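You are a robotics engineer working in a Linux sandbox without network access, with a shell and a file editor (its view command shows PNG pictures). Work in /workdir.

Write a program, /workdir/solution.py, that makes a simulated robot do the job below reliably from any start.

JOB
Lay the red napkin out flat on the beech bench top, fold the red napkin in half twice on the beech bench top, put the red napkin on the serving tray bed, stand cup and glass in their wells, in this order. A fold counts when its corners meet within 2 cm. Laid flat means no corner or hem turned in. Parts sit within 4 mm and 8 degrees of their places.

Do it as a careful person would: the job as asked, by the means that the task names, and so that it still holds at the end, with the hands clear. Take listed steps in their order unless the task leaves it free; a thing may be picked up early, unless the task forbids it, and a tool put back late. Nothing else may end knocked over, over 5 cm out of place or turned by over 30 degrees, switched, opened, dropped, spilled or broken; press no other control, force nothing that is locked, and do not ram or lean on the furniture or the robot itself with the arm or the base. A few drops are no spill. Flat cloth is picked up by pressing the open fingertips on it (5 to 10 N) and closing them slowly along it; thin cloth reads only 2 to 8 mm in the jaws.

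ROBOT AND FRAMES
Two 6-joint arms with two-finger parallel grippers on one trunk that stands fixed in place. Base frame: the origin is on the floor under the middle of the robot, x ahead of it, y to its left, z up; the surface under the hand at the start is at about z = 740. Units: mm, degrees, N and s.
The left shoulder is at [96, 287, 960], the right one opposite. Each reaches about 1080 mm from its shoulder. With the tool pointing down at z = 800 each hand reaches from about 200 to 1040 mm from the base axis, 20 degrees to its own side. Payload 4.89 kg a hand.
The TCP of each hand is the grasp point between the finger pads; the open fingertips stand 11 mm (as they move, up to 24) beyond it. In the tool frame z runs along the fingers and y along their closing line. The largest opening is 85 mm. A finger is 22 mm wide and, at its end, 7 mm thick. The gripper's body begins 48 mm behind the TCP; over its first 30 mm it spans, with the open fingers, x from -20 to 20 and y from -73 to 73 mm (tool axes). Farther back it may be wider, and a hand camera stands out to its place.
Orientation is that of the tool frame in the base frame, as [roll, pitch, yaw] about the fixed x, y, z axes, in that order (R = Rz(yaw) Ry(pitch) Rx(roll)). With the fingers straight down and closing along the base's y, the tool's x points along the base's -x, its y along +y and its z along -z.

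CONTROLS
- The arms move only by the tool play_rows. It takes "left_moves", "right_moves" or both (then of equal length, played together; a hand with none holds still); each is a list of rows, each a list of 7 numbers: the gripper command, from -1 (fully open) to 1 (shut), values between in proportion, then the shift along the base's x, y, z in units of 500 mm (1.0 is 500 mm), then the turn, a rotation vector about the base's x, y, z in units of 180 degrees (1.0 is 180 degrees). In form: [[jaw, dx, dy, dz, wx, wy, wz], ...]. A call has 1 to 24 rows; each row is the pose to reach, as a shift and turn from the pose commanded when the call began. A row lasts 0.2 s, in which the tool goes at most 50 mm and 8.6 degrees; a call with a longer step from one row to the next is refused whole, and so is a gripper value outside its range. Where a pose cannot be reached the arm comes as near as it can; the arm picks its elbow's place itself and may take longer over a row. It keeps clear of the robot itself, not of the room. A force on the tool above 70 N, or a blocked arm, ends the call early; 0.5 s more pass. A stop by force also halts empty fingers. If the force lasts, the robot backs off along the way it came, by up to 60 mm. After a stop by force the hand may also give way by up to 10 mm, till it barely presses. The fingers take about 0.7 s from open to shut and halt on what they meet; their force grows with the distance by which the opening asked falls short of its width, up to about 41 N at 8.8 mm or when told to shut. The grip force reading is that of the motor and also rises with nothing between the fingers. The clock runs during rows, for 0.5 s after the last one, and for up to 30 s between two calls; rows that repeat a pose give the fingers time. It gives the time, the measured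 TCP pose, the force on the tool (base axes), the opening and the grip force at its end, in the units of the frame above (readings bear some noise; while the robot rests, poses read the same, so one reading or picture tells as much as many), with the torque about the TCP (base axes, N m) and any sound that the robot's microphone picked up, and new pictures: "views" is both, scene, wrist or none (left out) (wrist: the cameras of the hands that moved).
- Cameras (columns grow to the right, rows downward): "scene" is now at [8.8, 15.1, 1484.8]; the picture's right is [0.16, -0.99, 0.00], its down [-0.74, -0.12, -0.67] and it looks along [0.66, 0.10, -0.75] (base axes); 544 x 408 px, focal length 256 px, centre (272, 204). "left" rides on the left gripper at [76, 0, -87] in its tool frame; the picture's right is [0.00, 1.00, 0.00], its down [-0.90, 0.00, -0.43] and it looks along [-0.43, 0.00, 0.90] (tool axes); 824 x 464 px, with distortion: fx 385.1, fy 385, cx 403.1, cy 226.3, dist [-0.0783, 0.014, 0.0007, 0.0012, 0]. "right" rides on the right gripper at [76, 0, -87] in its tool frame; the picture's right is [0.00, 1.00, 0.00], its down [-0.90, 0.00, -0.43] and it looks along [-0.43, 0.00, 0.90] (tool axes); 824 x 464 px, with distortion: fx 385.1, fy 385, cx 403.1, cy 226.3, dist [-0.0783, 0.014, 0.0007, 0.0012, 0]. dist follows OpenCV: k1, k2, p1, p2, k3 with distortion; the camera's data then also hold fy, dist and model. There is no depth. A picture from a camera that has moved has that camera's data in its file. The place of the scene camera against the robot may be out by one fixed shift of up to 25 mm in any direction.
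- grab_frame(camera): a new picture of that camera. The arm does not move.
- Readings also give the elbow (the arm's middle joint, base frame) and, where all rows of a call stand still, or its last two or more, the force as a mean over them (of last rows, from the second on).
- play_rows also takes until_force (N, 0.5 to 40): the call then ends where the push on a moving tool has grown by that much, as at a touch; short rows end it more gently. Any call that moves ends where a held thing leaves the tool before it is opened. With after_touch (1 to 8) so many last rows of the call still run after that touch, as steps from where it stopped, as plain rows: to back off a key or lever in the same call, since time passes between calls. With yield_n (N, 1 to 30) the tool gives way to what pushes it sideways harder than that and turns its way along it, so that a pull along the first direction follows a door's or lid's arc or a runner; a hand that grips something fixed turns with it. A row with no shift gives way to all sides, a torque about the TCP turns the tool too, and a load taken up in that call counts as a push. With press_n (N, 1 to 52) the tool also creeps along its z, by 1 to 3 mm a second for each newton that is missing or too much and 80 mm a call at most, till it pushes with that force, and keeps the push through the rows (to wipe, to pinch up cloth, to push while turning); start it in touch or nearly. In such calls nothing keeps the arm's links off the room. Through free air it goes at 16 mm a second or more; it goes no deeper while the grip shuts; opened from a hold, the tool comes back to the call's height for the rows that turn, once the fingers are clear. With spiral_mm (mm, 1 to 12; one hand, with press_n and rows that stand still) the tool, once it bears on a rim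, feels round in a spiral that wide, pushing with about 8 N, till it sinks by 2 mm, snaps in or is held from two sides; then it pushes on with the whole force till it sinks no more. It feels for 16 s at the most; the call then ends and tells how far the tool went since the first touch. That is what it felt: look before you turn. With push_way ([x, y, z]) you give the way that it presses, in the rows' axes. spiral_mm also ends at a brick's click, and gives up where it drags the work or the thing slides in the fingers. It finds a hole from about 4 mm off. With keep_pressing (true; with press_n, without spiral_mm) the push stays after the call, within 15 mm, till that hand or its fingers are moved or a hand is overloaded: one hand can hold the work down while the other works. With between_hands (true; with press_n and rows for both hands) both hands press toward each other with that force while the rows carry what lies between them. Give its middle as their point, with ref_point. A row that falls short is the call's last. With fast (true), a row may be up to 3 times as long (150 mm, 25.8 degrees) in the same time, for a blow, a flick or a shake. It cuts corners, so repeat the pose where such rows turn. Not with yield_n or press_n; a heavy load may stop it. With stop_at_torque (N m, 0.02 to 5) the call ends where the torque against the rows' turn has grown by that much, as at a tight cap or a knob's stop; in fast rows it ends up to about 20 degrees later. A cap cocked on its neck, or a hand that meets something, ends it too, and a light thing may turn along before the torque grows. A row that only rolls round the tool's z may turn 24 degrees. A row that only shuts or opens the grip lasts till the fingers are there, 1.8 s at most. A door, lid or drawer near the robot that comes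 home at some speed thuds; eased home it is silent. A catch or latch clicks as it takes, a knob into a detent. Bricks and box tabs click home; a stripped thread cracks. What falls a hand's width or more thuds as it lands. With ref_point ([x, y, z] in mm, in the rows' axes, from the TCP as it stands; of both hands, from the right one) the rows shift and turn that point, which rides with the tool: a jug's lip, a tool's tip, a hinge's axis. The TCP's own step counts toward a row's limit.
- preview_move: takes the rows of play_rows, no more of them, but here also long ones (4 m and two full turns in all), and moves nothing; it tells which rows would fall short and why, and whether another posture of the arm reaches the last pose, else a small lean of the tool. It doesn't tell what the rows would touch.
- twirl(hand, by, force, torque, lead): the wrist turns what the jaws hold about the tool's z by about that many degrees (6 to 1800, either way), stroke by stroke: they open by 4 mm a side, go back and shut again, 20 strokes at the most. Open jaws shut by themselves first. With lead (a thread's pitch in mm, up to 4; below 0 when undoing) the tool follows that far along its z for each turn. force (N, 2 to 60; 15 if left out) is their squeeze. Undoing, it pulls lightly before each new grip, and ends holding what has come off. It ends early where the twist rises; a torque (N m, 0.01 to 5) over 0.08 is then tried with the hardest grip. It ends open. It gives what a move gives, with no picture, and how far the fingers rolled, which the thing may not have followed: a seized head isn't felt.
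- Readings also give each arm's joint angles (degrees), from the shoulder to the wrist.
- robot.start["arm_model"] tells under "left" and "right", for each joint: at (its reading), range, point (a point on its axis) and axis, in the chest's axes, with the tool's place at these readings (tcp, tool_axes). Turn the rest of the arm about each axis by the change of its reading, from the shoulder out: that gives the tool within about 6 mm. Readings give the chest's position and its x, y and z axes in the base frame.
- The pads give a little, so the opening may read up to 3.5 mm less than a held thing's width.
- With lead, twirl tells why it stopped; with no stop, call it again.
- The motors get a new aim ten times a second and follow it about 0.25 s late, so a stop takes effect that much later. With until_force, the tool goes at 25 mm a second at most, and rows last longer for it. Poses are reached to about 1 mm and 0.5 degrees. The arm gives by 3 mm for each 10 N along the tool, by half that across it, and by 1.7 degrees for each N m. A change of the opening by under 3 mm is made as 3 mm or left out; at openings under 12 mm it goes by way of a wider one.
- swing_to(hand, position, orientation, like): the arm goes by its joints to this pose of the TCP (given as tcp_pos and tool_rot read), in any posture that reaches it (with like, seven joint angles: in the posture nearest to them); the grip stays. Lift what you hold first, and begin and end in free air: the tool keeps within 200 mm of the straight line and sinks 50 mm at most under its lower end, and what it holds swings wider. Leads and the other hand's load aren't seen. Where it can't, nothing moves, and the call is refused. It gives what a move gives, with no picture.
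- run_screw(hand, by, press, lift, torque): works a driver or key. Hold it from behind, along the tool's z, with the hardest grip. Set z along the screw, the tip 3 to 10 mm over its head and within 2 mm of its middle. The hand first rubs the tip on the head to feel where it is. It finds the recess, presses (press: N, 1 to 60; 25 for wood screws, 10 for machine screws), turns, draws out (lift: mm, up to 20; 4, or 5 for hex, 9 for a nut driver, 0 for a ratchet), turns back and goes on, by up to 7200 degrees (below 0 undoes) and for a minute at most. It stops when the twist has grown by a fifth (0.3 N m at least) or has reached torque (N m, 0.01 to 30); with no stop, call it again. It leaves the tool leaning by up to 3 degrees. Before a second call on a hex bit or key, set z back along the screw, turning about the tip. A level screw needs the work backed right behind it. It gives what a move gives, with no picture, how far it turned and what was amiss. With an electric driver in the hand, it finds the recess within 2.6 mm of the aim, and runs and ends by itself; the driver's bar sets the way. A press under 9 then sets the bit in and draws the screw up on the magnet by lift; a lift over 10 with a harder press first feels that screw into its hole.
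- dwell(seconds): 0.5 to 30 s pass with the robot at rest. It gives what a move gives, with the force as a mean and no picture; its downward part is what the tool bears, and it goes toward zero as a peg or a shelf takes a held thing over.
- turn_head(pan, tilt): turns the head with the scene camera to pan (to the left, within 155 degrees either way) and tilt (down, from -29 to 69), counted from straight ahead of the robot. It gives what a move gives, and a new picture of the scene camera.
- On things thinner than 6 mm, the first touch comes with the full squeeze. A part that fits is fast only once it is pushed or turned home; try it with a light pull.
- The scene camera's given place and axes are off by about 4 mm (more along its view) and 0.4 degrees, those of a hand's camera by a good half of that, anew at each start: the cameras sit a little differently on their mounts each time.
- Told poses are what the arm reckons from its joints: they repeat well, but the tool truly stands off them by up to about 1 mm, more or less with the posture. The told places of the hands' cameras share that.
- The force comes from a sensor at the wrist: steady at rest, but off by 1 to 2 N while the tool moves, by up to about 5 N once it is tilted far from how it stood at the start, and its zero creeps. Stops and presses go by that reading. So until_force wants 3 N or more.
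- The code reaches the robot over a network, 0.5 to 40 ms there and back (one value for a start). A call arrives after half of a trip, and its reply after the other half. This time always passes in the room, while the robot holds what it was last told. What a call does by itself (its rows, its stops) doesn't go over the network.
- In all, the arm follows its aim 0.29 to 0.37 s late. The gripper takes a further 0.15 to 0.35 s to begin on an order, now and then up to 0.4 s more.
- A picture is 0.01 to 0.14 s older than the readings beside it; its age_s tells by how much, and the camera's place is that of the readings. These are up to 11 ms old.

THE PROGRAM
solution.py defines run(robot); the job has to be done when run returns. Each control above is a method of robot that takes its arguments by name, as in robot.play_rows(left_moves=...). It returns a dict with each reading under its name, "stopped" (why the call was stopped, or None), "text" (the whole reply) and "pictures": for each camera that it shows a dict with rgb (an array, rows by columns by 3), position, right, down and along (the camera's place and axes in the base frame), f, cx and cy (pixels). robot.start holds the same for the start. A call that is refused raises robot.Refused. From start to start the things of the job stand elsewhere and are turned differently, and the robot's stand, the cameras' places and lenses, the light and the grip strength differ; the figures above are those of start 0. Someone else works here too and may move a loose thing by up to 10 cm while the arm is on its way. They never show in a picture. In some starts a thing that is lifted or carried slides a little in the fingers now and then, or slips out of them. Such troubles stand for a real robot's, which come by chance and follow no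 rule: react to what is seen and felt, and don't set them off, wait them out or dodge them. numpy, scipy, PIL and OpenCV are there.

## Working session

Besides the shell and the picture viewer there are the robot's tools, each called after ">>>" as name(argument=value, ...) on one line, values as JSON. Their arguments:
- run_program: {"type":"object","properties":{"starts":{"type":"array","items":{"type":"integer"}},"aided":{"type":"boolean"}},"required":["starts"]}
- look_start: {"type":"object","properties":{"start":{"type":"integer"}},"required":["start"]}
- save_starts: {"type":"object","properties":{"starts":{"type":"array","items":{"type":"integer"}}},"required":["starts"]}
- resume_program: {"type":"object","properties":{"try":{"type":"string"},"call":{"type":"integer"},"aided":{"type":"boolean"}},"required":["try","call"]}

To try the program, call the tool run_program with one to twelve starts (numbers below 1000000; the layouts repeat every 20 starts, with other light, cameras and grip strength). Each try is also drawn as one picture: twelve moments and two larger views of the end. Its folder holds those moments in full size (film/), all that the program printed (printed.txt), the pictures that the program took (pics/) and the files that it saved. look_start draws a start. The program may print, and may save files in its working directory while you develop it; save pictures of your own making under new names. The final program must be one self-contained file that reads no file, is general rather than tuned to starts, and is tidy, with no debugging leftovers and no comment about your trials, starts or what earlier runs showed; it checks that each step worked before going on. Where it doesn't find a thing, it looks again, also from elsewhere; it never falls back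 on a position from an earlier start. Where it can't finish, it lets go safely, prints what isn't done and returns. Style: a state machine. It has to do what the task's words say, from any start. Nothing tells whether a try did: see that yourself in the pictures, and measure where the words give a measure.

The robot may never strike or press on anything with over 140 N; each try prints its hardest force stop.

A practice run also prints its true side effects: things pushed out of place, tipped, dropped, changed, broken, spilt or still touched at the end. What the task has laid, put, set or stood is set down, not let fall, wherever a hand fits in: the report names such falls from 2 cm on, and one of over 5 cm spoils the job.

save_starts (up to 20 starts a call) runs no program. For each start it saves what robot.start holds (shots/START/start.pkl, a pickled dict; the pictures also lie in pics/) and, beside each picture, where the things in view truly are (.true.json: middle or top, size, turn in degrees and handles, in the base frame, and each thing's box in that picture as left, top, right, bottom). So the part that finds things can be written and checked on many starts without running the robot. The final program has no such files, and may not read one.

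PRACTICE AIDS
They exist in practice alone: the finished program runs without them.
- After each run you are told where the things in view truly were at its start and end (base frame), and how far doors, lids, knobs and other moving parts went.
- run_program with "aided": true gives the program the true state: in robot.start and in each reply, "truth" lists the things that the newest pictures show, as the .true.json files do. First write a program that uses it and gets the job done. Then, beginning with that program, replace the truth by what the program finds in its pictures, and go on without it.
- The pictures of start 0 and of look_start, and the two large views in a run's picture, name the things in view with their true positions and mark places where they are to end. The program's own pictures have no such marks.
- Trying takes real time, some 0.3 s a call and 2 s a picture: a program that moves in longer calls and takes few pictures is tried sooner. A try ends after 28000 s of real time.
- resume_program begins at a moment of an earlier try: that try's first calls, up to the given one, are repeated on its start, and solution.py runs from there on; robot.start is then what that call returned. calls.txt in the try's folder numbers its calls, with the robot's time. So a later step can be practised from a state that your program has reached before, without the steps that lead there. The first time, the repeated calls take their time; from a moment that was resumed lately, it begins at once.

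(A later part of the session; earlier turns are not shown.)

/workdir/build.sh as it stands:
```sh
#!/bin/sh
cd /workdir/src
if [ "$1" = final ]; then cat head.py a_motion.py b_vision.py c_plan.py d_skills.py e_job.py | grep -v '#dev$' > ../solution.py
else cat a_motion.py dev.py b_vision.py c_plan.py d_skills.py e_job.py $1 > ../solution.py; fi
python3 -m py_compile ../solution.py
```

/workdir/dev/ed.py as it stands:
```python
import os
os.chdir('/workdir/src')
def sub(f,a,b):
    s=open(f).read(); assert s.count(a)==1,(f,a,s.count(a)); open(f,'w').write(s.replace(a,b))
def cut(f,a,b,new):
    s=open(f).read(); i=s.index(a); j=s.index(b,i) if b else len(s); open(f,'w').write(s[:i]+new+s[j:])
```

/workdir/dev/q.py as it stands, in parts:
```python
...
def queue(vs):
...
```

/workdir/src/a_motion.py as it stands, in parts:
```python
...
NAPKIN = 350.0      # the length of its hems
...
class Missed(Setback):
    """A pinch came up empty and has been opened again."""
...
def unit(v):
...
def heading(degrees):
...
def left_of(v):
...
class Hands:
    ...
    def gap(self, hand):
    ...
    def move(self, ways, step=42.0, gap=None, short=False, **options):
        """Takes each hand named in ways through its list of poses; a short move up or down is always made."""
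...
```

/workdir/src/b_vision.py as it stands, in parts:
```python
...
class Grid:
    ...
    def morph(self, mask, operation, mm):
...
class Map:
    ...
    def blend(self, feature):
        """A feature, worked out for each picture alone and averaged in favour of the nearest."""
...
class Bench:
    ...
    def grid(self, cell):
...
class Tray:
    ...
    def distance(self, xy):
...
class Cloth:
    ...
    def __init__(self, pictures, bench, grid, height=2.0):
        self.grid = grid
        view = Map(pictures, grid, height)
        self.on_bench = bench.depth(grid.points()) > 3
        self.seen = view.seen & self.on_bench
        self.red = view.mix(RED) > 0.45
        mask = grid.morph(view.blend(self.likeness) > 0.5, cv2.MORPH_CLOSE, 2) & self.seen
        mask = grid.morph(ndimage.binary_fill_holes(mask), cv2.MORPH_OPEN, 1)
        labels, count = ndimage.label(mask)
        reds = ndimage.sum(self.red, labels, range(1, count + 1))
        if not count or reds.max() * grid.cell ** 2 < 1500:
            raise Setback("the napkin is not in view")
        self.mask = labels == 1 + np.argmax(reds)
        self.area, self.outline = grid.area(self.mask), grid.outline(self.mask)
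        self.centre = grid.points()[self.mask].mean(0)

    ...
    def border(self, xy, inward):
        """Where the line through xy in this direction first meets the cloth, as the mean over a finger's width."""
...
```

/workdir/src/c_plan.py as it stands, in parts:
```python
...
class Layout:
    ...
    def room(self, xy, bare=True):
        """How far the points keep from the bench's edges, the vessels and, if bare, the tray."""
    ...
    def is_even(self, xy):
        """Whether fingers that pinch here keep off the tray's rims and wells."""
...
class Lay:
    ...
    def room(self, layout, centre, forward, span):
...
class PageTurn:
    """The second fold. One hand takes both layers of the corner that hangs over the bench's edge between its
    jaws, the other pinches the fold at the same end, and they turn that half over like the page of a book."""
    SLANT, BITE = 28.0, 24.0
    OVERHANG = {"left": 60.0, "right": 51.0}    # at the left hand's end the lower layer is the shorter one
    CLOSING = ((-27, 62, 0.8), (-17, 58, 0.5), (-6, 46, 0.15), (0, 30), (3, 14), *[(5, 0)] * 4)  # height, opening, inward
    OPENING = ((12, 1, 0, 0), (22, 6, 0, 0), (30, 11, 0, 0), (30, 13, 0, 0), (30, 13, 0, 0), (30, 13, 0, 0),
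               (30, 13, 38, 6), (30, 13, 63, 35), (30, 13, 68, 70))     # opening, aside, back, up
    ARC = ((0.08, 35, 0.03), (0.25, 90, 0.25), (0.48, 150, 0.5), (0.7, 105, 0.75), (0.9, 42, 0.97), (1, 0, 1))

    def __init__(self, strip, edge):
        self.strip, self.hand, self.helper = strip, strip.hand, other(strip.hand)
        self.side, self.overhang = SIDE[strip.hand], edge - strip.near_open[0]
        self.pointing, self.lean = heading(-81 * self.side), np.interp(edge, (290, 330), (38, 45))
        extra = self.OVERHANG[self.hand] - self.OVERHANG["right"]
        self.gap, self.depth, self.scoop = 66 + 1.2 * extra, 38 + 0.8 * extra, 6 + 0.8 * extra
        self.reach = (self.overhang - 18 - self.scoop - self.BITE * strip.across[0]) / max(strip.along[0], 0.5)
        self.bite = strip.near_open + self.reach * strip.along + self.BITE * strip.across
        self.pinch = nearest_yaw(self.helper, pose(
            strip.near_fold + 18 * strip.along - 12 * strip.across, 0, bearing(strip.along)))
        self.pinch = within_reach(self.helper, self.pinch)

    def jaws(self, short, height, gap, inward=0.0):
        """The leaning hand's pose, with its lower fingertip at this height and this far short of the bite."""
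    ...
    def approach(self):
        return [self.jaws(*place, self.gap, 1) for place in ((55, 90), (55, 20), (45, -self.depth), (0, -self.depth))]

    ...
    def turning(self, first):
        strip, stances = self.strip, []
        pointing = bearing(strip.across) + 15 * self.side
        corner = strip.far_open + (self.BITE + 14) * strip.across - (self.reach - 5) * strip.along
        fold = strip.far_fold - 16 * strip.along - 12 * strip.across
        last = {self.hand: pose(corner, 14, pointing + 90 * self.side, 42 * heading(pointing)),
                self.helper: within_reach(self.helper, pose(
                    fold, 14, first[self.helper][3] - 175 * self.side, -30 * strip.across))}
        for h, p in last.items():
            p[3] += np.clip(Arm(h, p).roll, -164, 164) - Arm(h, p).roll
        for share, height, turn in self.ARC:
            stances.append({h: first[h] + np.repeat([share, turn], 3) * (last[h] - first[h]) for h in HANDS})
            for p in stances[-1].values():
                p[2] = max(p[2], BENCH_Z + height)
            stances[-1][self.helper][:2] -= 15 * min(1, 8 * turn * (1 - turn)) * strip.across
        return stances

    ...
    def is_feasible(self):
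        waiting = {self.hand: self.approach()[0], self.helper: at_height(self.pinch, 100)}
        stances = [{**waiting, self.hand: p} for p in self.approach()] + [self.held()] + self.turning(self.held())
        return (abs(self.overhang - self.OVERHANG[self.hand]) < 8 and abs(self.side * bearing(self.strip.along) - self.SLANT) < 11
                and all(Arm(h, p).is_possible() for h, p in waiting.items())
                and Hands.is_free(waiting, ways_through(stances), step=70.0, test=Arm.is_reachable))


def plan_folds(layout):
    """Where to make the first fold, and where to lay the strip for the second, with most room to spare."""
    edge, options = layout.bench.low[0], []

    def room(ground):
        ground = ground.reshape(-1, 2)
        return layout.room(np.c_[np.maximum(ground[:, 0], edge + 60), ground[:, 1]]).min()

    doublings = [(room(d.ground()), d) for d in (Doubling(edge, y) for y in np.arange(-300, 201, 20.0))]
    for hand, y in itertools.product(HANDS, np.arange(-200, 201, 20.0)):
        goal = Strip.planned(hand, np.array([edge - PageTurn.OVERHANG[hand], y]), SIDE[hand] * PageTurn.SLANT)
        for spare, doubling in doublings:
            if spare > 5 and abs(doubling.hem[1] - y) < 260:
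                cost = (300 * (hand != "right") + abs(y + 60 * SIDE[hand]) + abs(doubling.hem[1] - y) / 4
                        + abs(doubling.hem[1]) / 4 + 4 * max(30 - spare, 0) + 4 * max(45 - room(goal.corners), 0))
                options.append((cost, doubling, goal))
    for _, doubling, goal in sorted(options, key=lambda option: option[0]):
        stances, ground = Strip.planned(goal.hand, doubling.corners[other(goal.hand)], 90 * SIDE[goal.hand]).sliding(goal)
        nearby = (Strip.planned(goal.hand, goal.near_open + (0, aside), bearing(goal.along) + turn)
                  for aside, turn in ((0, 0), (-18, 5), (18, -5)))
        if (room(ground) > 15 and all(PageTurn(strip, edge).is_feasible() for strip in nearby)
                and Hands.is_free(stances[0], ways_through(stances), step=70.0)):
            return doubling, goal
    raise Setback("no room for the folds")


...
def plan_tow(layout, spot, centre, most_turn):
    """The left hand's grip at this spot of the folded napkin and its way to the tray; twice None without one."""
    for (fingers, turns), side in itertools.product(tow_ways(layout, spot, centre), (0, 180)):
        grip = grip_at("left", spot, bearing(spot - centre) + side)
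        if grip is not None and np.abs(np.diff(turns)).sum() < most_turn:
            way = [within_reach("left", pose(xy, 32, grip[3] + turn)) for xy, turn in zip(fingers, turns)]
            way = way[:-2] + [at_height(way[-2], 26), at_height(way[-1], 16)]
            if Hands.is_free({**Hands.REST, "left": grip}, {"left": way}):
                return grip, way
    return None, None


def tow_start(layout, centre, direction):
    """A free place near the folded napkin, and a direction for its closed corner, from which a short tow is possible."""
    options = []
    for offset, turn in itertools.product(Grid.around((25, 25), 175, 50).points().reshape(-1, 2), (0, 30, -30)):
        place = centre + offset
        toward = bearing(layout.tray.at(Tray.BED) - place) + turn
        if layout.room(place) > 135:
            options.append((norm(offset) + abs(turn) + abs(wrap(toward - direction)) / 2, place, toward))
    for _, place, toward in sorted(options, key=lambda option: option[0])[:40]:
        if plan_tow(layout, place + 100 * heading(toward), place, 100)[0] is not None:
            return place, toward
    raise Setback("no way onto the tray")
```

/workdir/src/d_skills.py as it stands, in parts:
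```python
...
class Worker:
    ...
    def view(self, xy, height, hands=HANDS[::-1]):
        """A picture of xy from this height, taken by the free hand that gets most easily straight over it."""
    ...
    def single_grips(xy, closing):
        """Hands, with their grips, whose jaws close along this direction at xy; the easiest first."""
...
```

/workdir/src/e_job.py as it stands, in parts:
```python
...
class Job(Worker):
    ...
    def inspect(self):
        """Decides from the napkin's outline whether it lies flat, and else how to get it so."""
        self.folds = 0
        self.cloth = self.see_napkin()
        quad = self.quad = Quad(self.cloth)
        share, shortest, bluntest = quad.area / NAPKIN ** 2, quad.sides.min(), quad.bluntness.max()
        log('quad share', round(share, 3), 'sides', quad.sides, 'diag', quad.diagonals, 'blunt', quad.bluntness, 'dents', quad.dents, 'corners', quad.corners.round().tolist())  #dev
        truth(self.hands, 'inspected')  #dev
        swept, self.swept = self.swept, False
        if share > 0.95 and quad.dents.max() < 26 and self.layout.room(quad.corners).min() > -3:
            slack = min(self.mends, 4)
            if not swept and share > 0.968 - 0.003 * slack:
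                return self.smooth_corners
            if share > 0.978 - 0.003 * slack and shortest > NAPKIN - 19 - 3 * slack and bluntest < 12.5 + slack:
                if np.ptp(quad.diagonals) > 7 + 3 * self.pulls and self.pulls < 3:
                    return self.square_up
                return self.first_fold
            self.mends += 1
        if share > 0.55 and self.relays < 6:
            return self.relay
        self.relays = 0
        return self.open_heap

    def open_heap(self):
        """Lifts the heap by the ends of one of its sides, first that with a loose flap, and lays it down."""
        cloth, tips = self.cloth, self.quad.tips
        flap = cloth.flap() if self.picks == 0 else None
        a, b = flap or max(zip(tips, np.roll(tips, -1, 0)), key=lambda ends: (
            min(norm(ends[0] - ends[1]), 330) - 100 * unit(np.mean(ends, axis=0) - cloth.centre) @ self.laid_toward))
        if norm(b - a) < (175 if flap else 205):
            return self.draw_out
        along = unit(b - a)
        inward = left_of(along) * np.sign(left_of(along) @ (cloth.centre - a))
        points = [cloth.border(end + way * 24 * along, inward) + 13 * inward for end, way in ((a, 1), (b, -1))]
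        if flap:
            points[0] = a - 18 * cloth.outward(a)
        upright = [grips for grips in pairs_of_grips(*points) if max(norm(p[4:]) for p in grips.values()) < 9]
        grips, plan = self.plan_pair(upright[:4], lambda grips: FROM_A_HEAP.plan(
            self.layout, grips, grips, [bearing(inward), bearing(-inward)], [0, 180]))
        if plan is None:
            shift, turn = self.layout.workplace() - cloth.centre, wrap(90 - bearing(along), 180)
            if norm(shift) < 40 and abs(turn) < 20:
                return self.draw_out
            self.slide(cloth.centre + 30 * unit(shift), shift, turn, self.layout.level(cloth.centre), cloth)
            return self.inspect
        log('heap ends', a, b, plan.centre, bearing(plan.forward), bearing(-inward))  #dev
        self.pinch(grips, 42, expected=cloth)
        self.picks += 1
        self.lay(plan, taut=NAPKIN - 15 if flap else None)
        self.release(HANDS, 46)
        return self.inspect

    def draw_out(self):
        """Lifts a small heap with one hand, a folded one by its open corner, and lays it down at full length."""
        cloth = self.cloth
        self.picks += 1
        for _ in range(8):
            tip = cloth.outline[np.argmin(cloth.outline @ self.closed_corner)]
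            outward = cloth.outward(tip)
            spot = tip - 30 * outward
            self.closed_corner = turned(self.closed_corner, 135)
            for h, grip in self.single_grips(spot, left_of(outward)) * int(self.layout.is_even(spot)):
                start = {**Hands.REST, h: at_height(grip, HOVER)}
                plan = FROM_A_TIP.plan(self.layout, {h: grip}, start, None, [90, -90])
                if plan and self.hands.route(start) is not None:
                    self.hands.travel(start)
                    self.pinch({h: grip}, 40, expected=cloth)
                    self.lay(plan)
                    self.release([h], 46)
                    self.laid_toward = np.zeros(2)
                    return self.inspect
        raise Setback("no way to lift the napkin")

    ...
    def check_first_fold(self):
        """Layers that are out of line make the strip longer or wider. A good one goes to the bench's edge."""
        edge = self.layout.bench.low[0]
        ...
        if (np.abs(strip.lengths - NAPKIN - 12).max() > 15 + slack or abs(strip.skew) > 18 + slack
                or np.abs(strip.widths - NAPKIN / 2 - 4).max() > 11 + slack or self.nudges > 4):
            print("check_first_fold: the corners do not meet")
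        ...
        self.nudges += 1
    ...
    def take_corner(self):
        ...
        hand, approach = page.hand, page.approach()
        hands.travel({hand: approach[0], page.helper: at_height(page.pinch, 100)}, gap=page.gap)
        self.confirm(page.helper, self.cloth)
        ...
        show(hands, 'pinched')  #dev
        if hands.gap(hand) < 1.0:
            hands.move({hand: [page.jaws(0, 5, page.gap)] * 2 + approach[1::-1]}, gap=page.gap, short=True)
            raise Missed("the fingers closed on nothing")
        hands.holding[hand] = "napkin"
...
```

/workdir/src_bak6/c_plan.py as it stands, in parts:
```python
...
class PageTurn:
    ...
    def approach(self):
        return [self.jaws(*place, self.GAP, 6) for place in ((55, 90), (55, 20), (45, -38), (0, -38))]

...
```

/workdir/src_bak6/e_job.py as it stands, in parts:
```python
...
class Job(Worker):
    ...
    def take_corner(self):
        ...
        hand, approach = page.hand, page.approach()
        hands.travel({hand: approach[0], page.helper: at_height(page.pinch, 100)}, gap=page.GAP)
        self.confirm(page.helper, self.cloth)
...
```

View /workdir/dev/m.png

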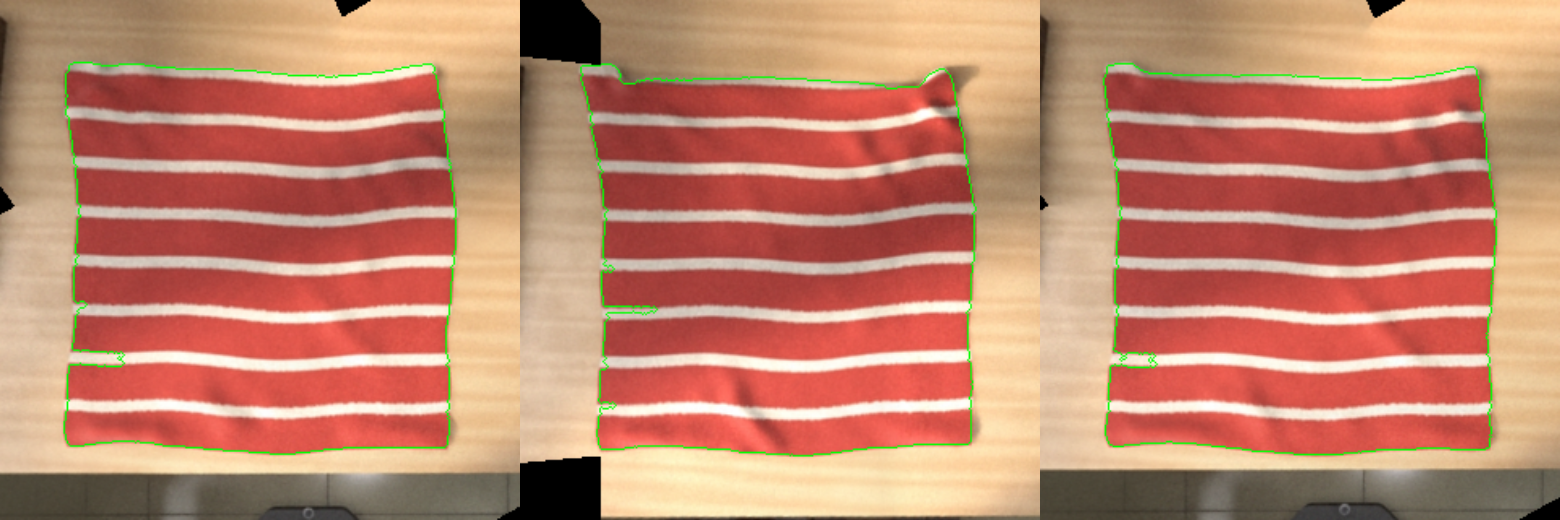

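```bash
cd /workdir/dev; cat > p4.py <<'EOF'
from ed import *
sub('b_vision.py','''        mask = grid.morph(view.blend(self.likeness) > 0.5, cv2.MORPH_CLOSE, 2) & self.seen
''','''        bridged = grid.morph(grid.morph(self.red & self.seen, cv2.MORPH_OPEN, 3), cv2.MORPH_CLOSE, 8)
        mask = grid.morph(bridged | (view.blend(self.likeness) > 0.5), cv2.MORPH_CLOSE, 2) & self.seen
''')
cut('c_plan.py','    SLANT, BITE = 28.0, 24.0','    OPENING = (','''    SLANT, OVERHANG, BITE, GAP, DEPTH, SCOOP = 28.0, 49.0, 24.0, 66.0, 38.0, 6.0
    CLOSING = ((-27, 62, 0.8), (-17, 58, 0.5), (-6, 46, 0.15), (0, 30), (3, 14), *[(5, 0)] * 4)  # height, opening, inward
''')
sub('c_plan.py','''        extra = self.OVERHANG[self.hand] - self.OVERHANG["right"]
        self.gap, self.depth, self.scoop = 66 + 1.2 * extra, 38 + 0.8 * extra, 6 + 0.8 * extra
''','')
for f in ('c_plan.py','e_job.py'):
    s=open(f).read()
    for a,b in (('self.scoop','self.SCOOP'),('self.gap,','self.GAP,'),('-self.depth','-self.DEPTH'),('page.gap','page.GAP'),('OVERHANG[self.hand]) < 8','OVERHANG) < 7'),('OVERHANG[hand]','OVERHANG'),('(self.BITE + 14) * strip.across','(self.BITE + 11) * strip.across')): s=s.replace(a,b)
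    open(f,'w').write(s)
sub('e_job.py','''        if hands.gap(hand) < 1.0:
            hands.move({hand: [page.jaws(0, 5, page.GAP)] * 2 + approach[1::-1]}, gap=page.GAP, short=True)
            raise Missed("the fingers closed on nothing")''','''        if not (1.0 if self.nudges > 3 else 1.75) < hands.gap(hand) < 6.5:
            hands.move({hand: [page.jaws(0, 0, page.GAP)] * 2 + approach[:1:-1]}, step=15.0, gap=page.GAP, short=True)
            hands.move({hand: approach[1::-1]}, short=True)
            raise Missed("the fingers did not close on two flat layers")''')
sub('e_job.py','np.abs(strip.widths - NAPKIN / 2 - 4).max() > 11 + slack or self.nudges > 4','np.abs(strip.widths - NAPKIN / 2 - 2).max() > 12 + slack or self.nudges > 5')
sub('e_job.py','if share > 0.978 - 0.003 * slack and','if share > 0.984 - 0.003 * slack and')
sub('e_job.py','if share > 0.55 and self.relays < 6:','if share > 0.67 and self.relays < 6:')
sub('e_job.py','''        points = [cloth.border(end + way * 24 * along, inward) + 13 * inward for end, way in ((a, 1), (b, -1))]
''','''        inset = 36 if self.picks and cloth.area > 0.42 * NAPKIN ** 2 else 13    # well inside, only the top layer comes up
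        points = [cloth.border(end + way * (19 + 0.4 * inset) * along, inward) + inset * inward
                  for end, way in ((a, 1), (b, -1))]
''')
sub('e_job.py','''            for h, grip in self.single_grips(spot, left_of(outward)) * int(self.layout.is_even(spot)):
''','''            if not self.layout.is_even(spot):
                continue
            for h, grip in self.single_grips(spot, left_of(outward)):
''')
EOF
python3 p4.py; cd ..; ./build.sh; grep -n "page.depth\|self.depth\|\.gap\b" src/c_plan.py; cd dev; python3 t14r.py 8 11 18 2>&1 | tail -3; cd ../runs; grep -A30 "== serve_napkin" 105_start2003/log.txt | cut -c1-200; awk '$2>380' 105_start2003/calls.txt | head -30 | cut -c1-150 | tr '\n' ';'; cd ../dev; python3 - <<'EOF'
from sn import *
fs=sorted(glob.glob('/workdir/runs/105_start2003/pics/*.png'))[-9:]
print([f[-13:] for f in fs])
ims=[cv2.resize(cv2.imread(f),(520,360)) for f in fs]
cv2.imwrite('m.png',np.vstack([np.hstack(ims[i:i+3]) for i in (3,6)]))
EOF
```

```text
8 left hem [ 355. -180.] open [ 236. -180.] tray 44 pinclear 10 lean 30 pre [0. 0.] 143 turn 65 87 len 423 lean 0 cpu 0.7
11 left hem [ 355. -100.] open [ 236. -100.] tray 46 pinclear 10 lean 30 pre [0. 0.] -150 turn -70 93 len 448 lean 0 cpu 1.0
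18 left hem [ 405. -120.] open [ 286. -120.] tray 44 pinclear 10 lean 30 pre [0. 0.] -157 turn 21 65 len 382 lean 0 cpu 1.0
== serve_napkin 356.1
  circle 19.2 [ 0.3 -0.1 19.5] round 1.0
  circle 23.5 [ 0.2 -0.1 23.2] round 1.0
tray [658.6 321.3] -234.1 [array([542.4, 384. ]), array([635.2, 451.3])]
tow 42 turn -19
pin [646.6 -82.1 740.   99.8  -0.    0. ]
  gain 0 wrong 1348
T held t 368.6 [[655, -104, 742], [644, -94, 741], [653, -108, 741], [642, -103, 740]] open 0.26 top 764.0 pairs [ 4.6  9.3 16.6]
pinched t 383.6 | l [615.7, 100.7, 753.5, 99.7, 0.4, 0.3] F[-0.3, 1.3, 6.6] gap 3.2 ff 13.2 | r [647.1, -81.5, 743.3, 100.1, 0.2, -0.3] F[-0.2, 0.5, 7.9] gap 0.0 ff 35.0
T towgrip t 383.6 [[654, -105, 742], [643, -94, 741], [652, -108, 742], [642, -103, 740]] open 0.24 top 793.0 pairs [ 3.6  9.1 16.7]
T towlift t 384.6 [[654, -105, 742], [643, -94, 741], [653, -108, 742], [642, -103, 740]] open 0.24 top 785.0 pairs [ 3.2  9.1 17.2]
T unpinned t 388.9 [[653, -105, 742], [644, -93, 743], [652, -108, 741], [642, -102, 741]] open 0.24 top 783.0 pairs [ 3.3  9.4 17.1]
T towed t 398.6 [[677, 162, 749], [676, 177, 750], [673, 156, 747], [667, 161, 747]] open 0.25 top 781.0 pairs [ 7.5  7.8 21.4]
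== check_served 401.8
203 383.6 s play_rows;204 383.6 s grab_frame;205 384.6 s play_rows;206 384.6 s grab_frame;207 388.9 s play_rows;208 388.9 s grab_frame;209 394.4 s play_rows;210 398.6 s play_rows;211 398.6 s grab_frame;212 400.5 s play_rows;213 401.8 s play_rows;214 403.8 s play_rows;215 404.7 s play_rows;216 408.6 s play_rows;['221_right.png', '222_scene.png', '/224_left.png', '/226_left.png', '230_scene.png', '234_scene.png', '236_scene.png', '238_scene.png', '241_scene.png']
```

View /workdir/dev/m.png

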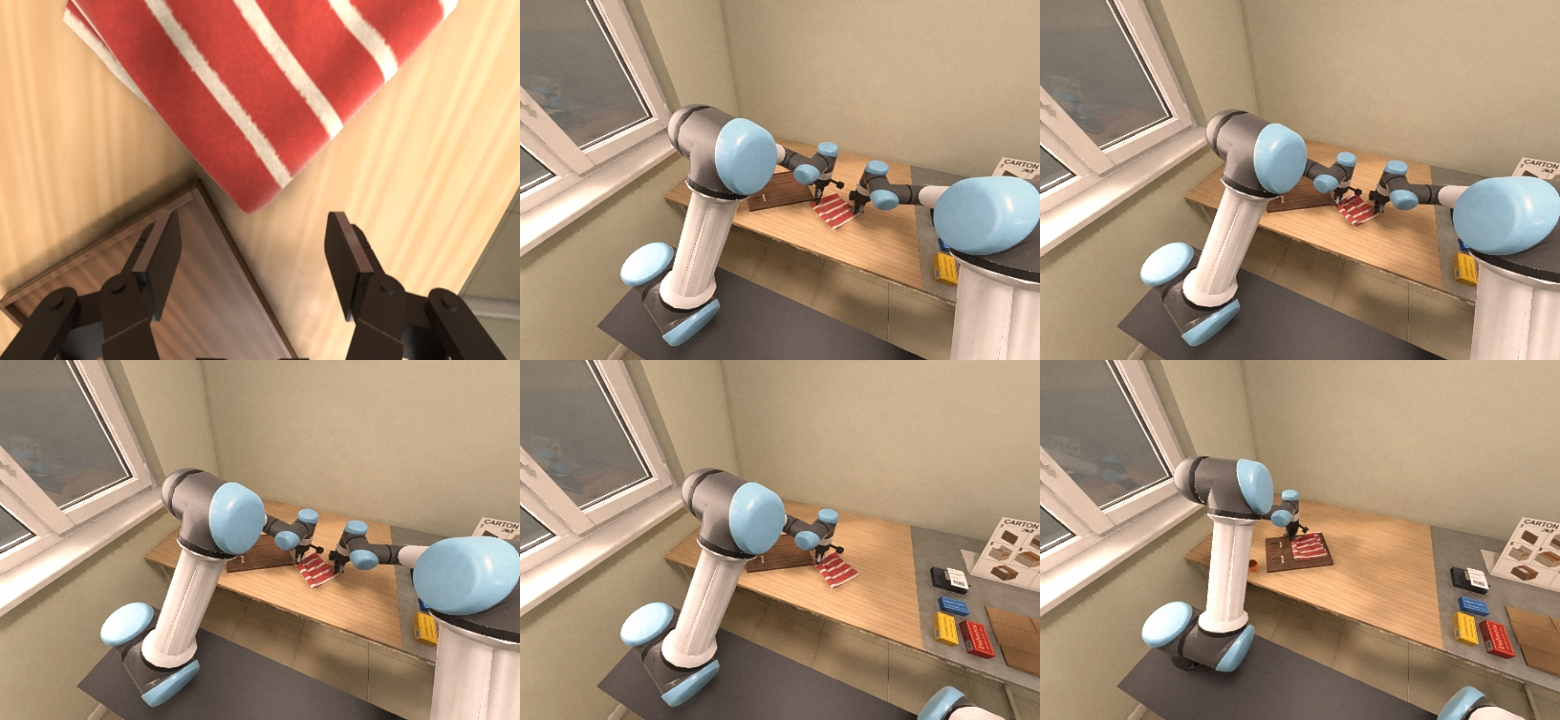

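```bash
cd /workdir/dev; cat > p5.py <<'EOF'
from ed import *
sub('c_plan.py','''    for (fingers, turns), side in itertools.product(tow_ways''','''    jaws = spot + np.outer([-42, 0, 42], left_of(unit(spot - centre)))
    if layout.tray.distance(centre) > -40 and layout.tray.distance(jaws).min() < 26:
        return None, None
    for (fingers, turns), side in itertools.product(tow_ways''')
sub('c_plan.py','        if layout.room(place) > 135:\n','        if layout.room(place) > 135 and layout.tray.distance(place + 105 * heading(toward)) > 75:\n')
EOF
python3 p5.py; cd ..; ./build.sh; cd dev; timeout 100 python3 t14r.py 3 8 10 11 18 14 2>&1 | tail -6; python3 -c "from q import queue; queue([dict(limit=440,setbacks=6,recall=1,stop='serve_vessel')]*12)"; cp -r ../src ../src_bak8
```

```text
3 right hem [ 455. -100.] open [336.  60.] tray 222 pinclear 10 lean 30 pre [  0. -50.] 1 turn -27 40 len 356 lean 0 cpu 0.2
8 left hem [ 355. -180.] open [ 236. -180.] tray 44 pinclear 10 lean 30 pre [  0. -50.] 177 turn 31 90 len 450 lean 0 cpu 0.7
10 right hem [ 555. -200.] open [436. -20.] tray 252 pinclear 10 lean 30 turn -73 101 len 425 lean 0 cpu 0.2
11 left hem [ 355. -100.] open [ 236. -100.] tray 46 pinclear 10 lean 30 pre [0. 0.] -150 turn -70 93 len 448 lean 0 cpu 1.0
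18 left hem [ 405. -120.] open [ 286. -120.] tray 44 pinclear 10 lean 30 pre [0. 0.] -127 turn -9 109 len 451 lean 0 cpu 0.9
14 right hem [ 405. -100.] open [286.  20.] tray 244 pinclear 10 lean 30 turn -89 110 len 492 lean 0 cpu 0.1
```

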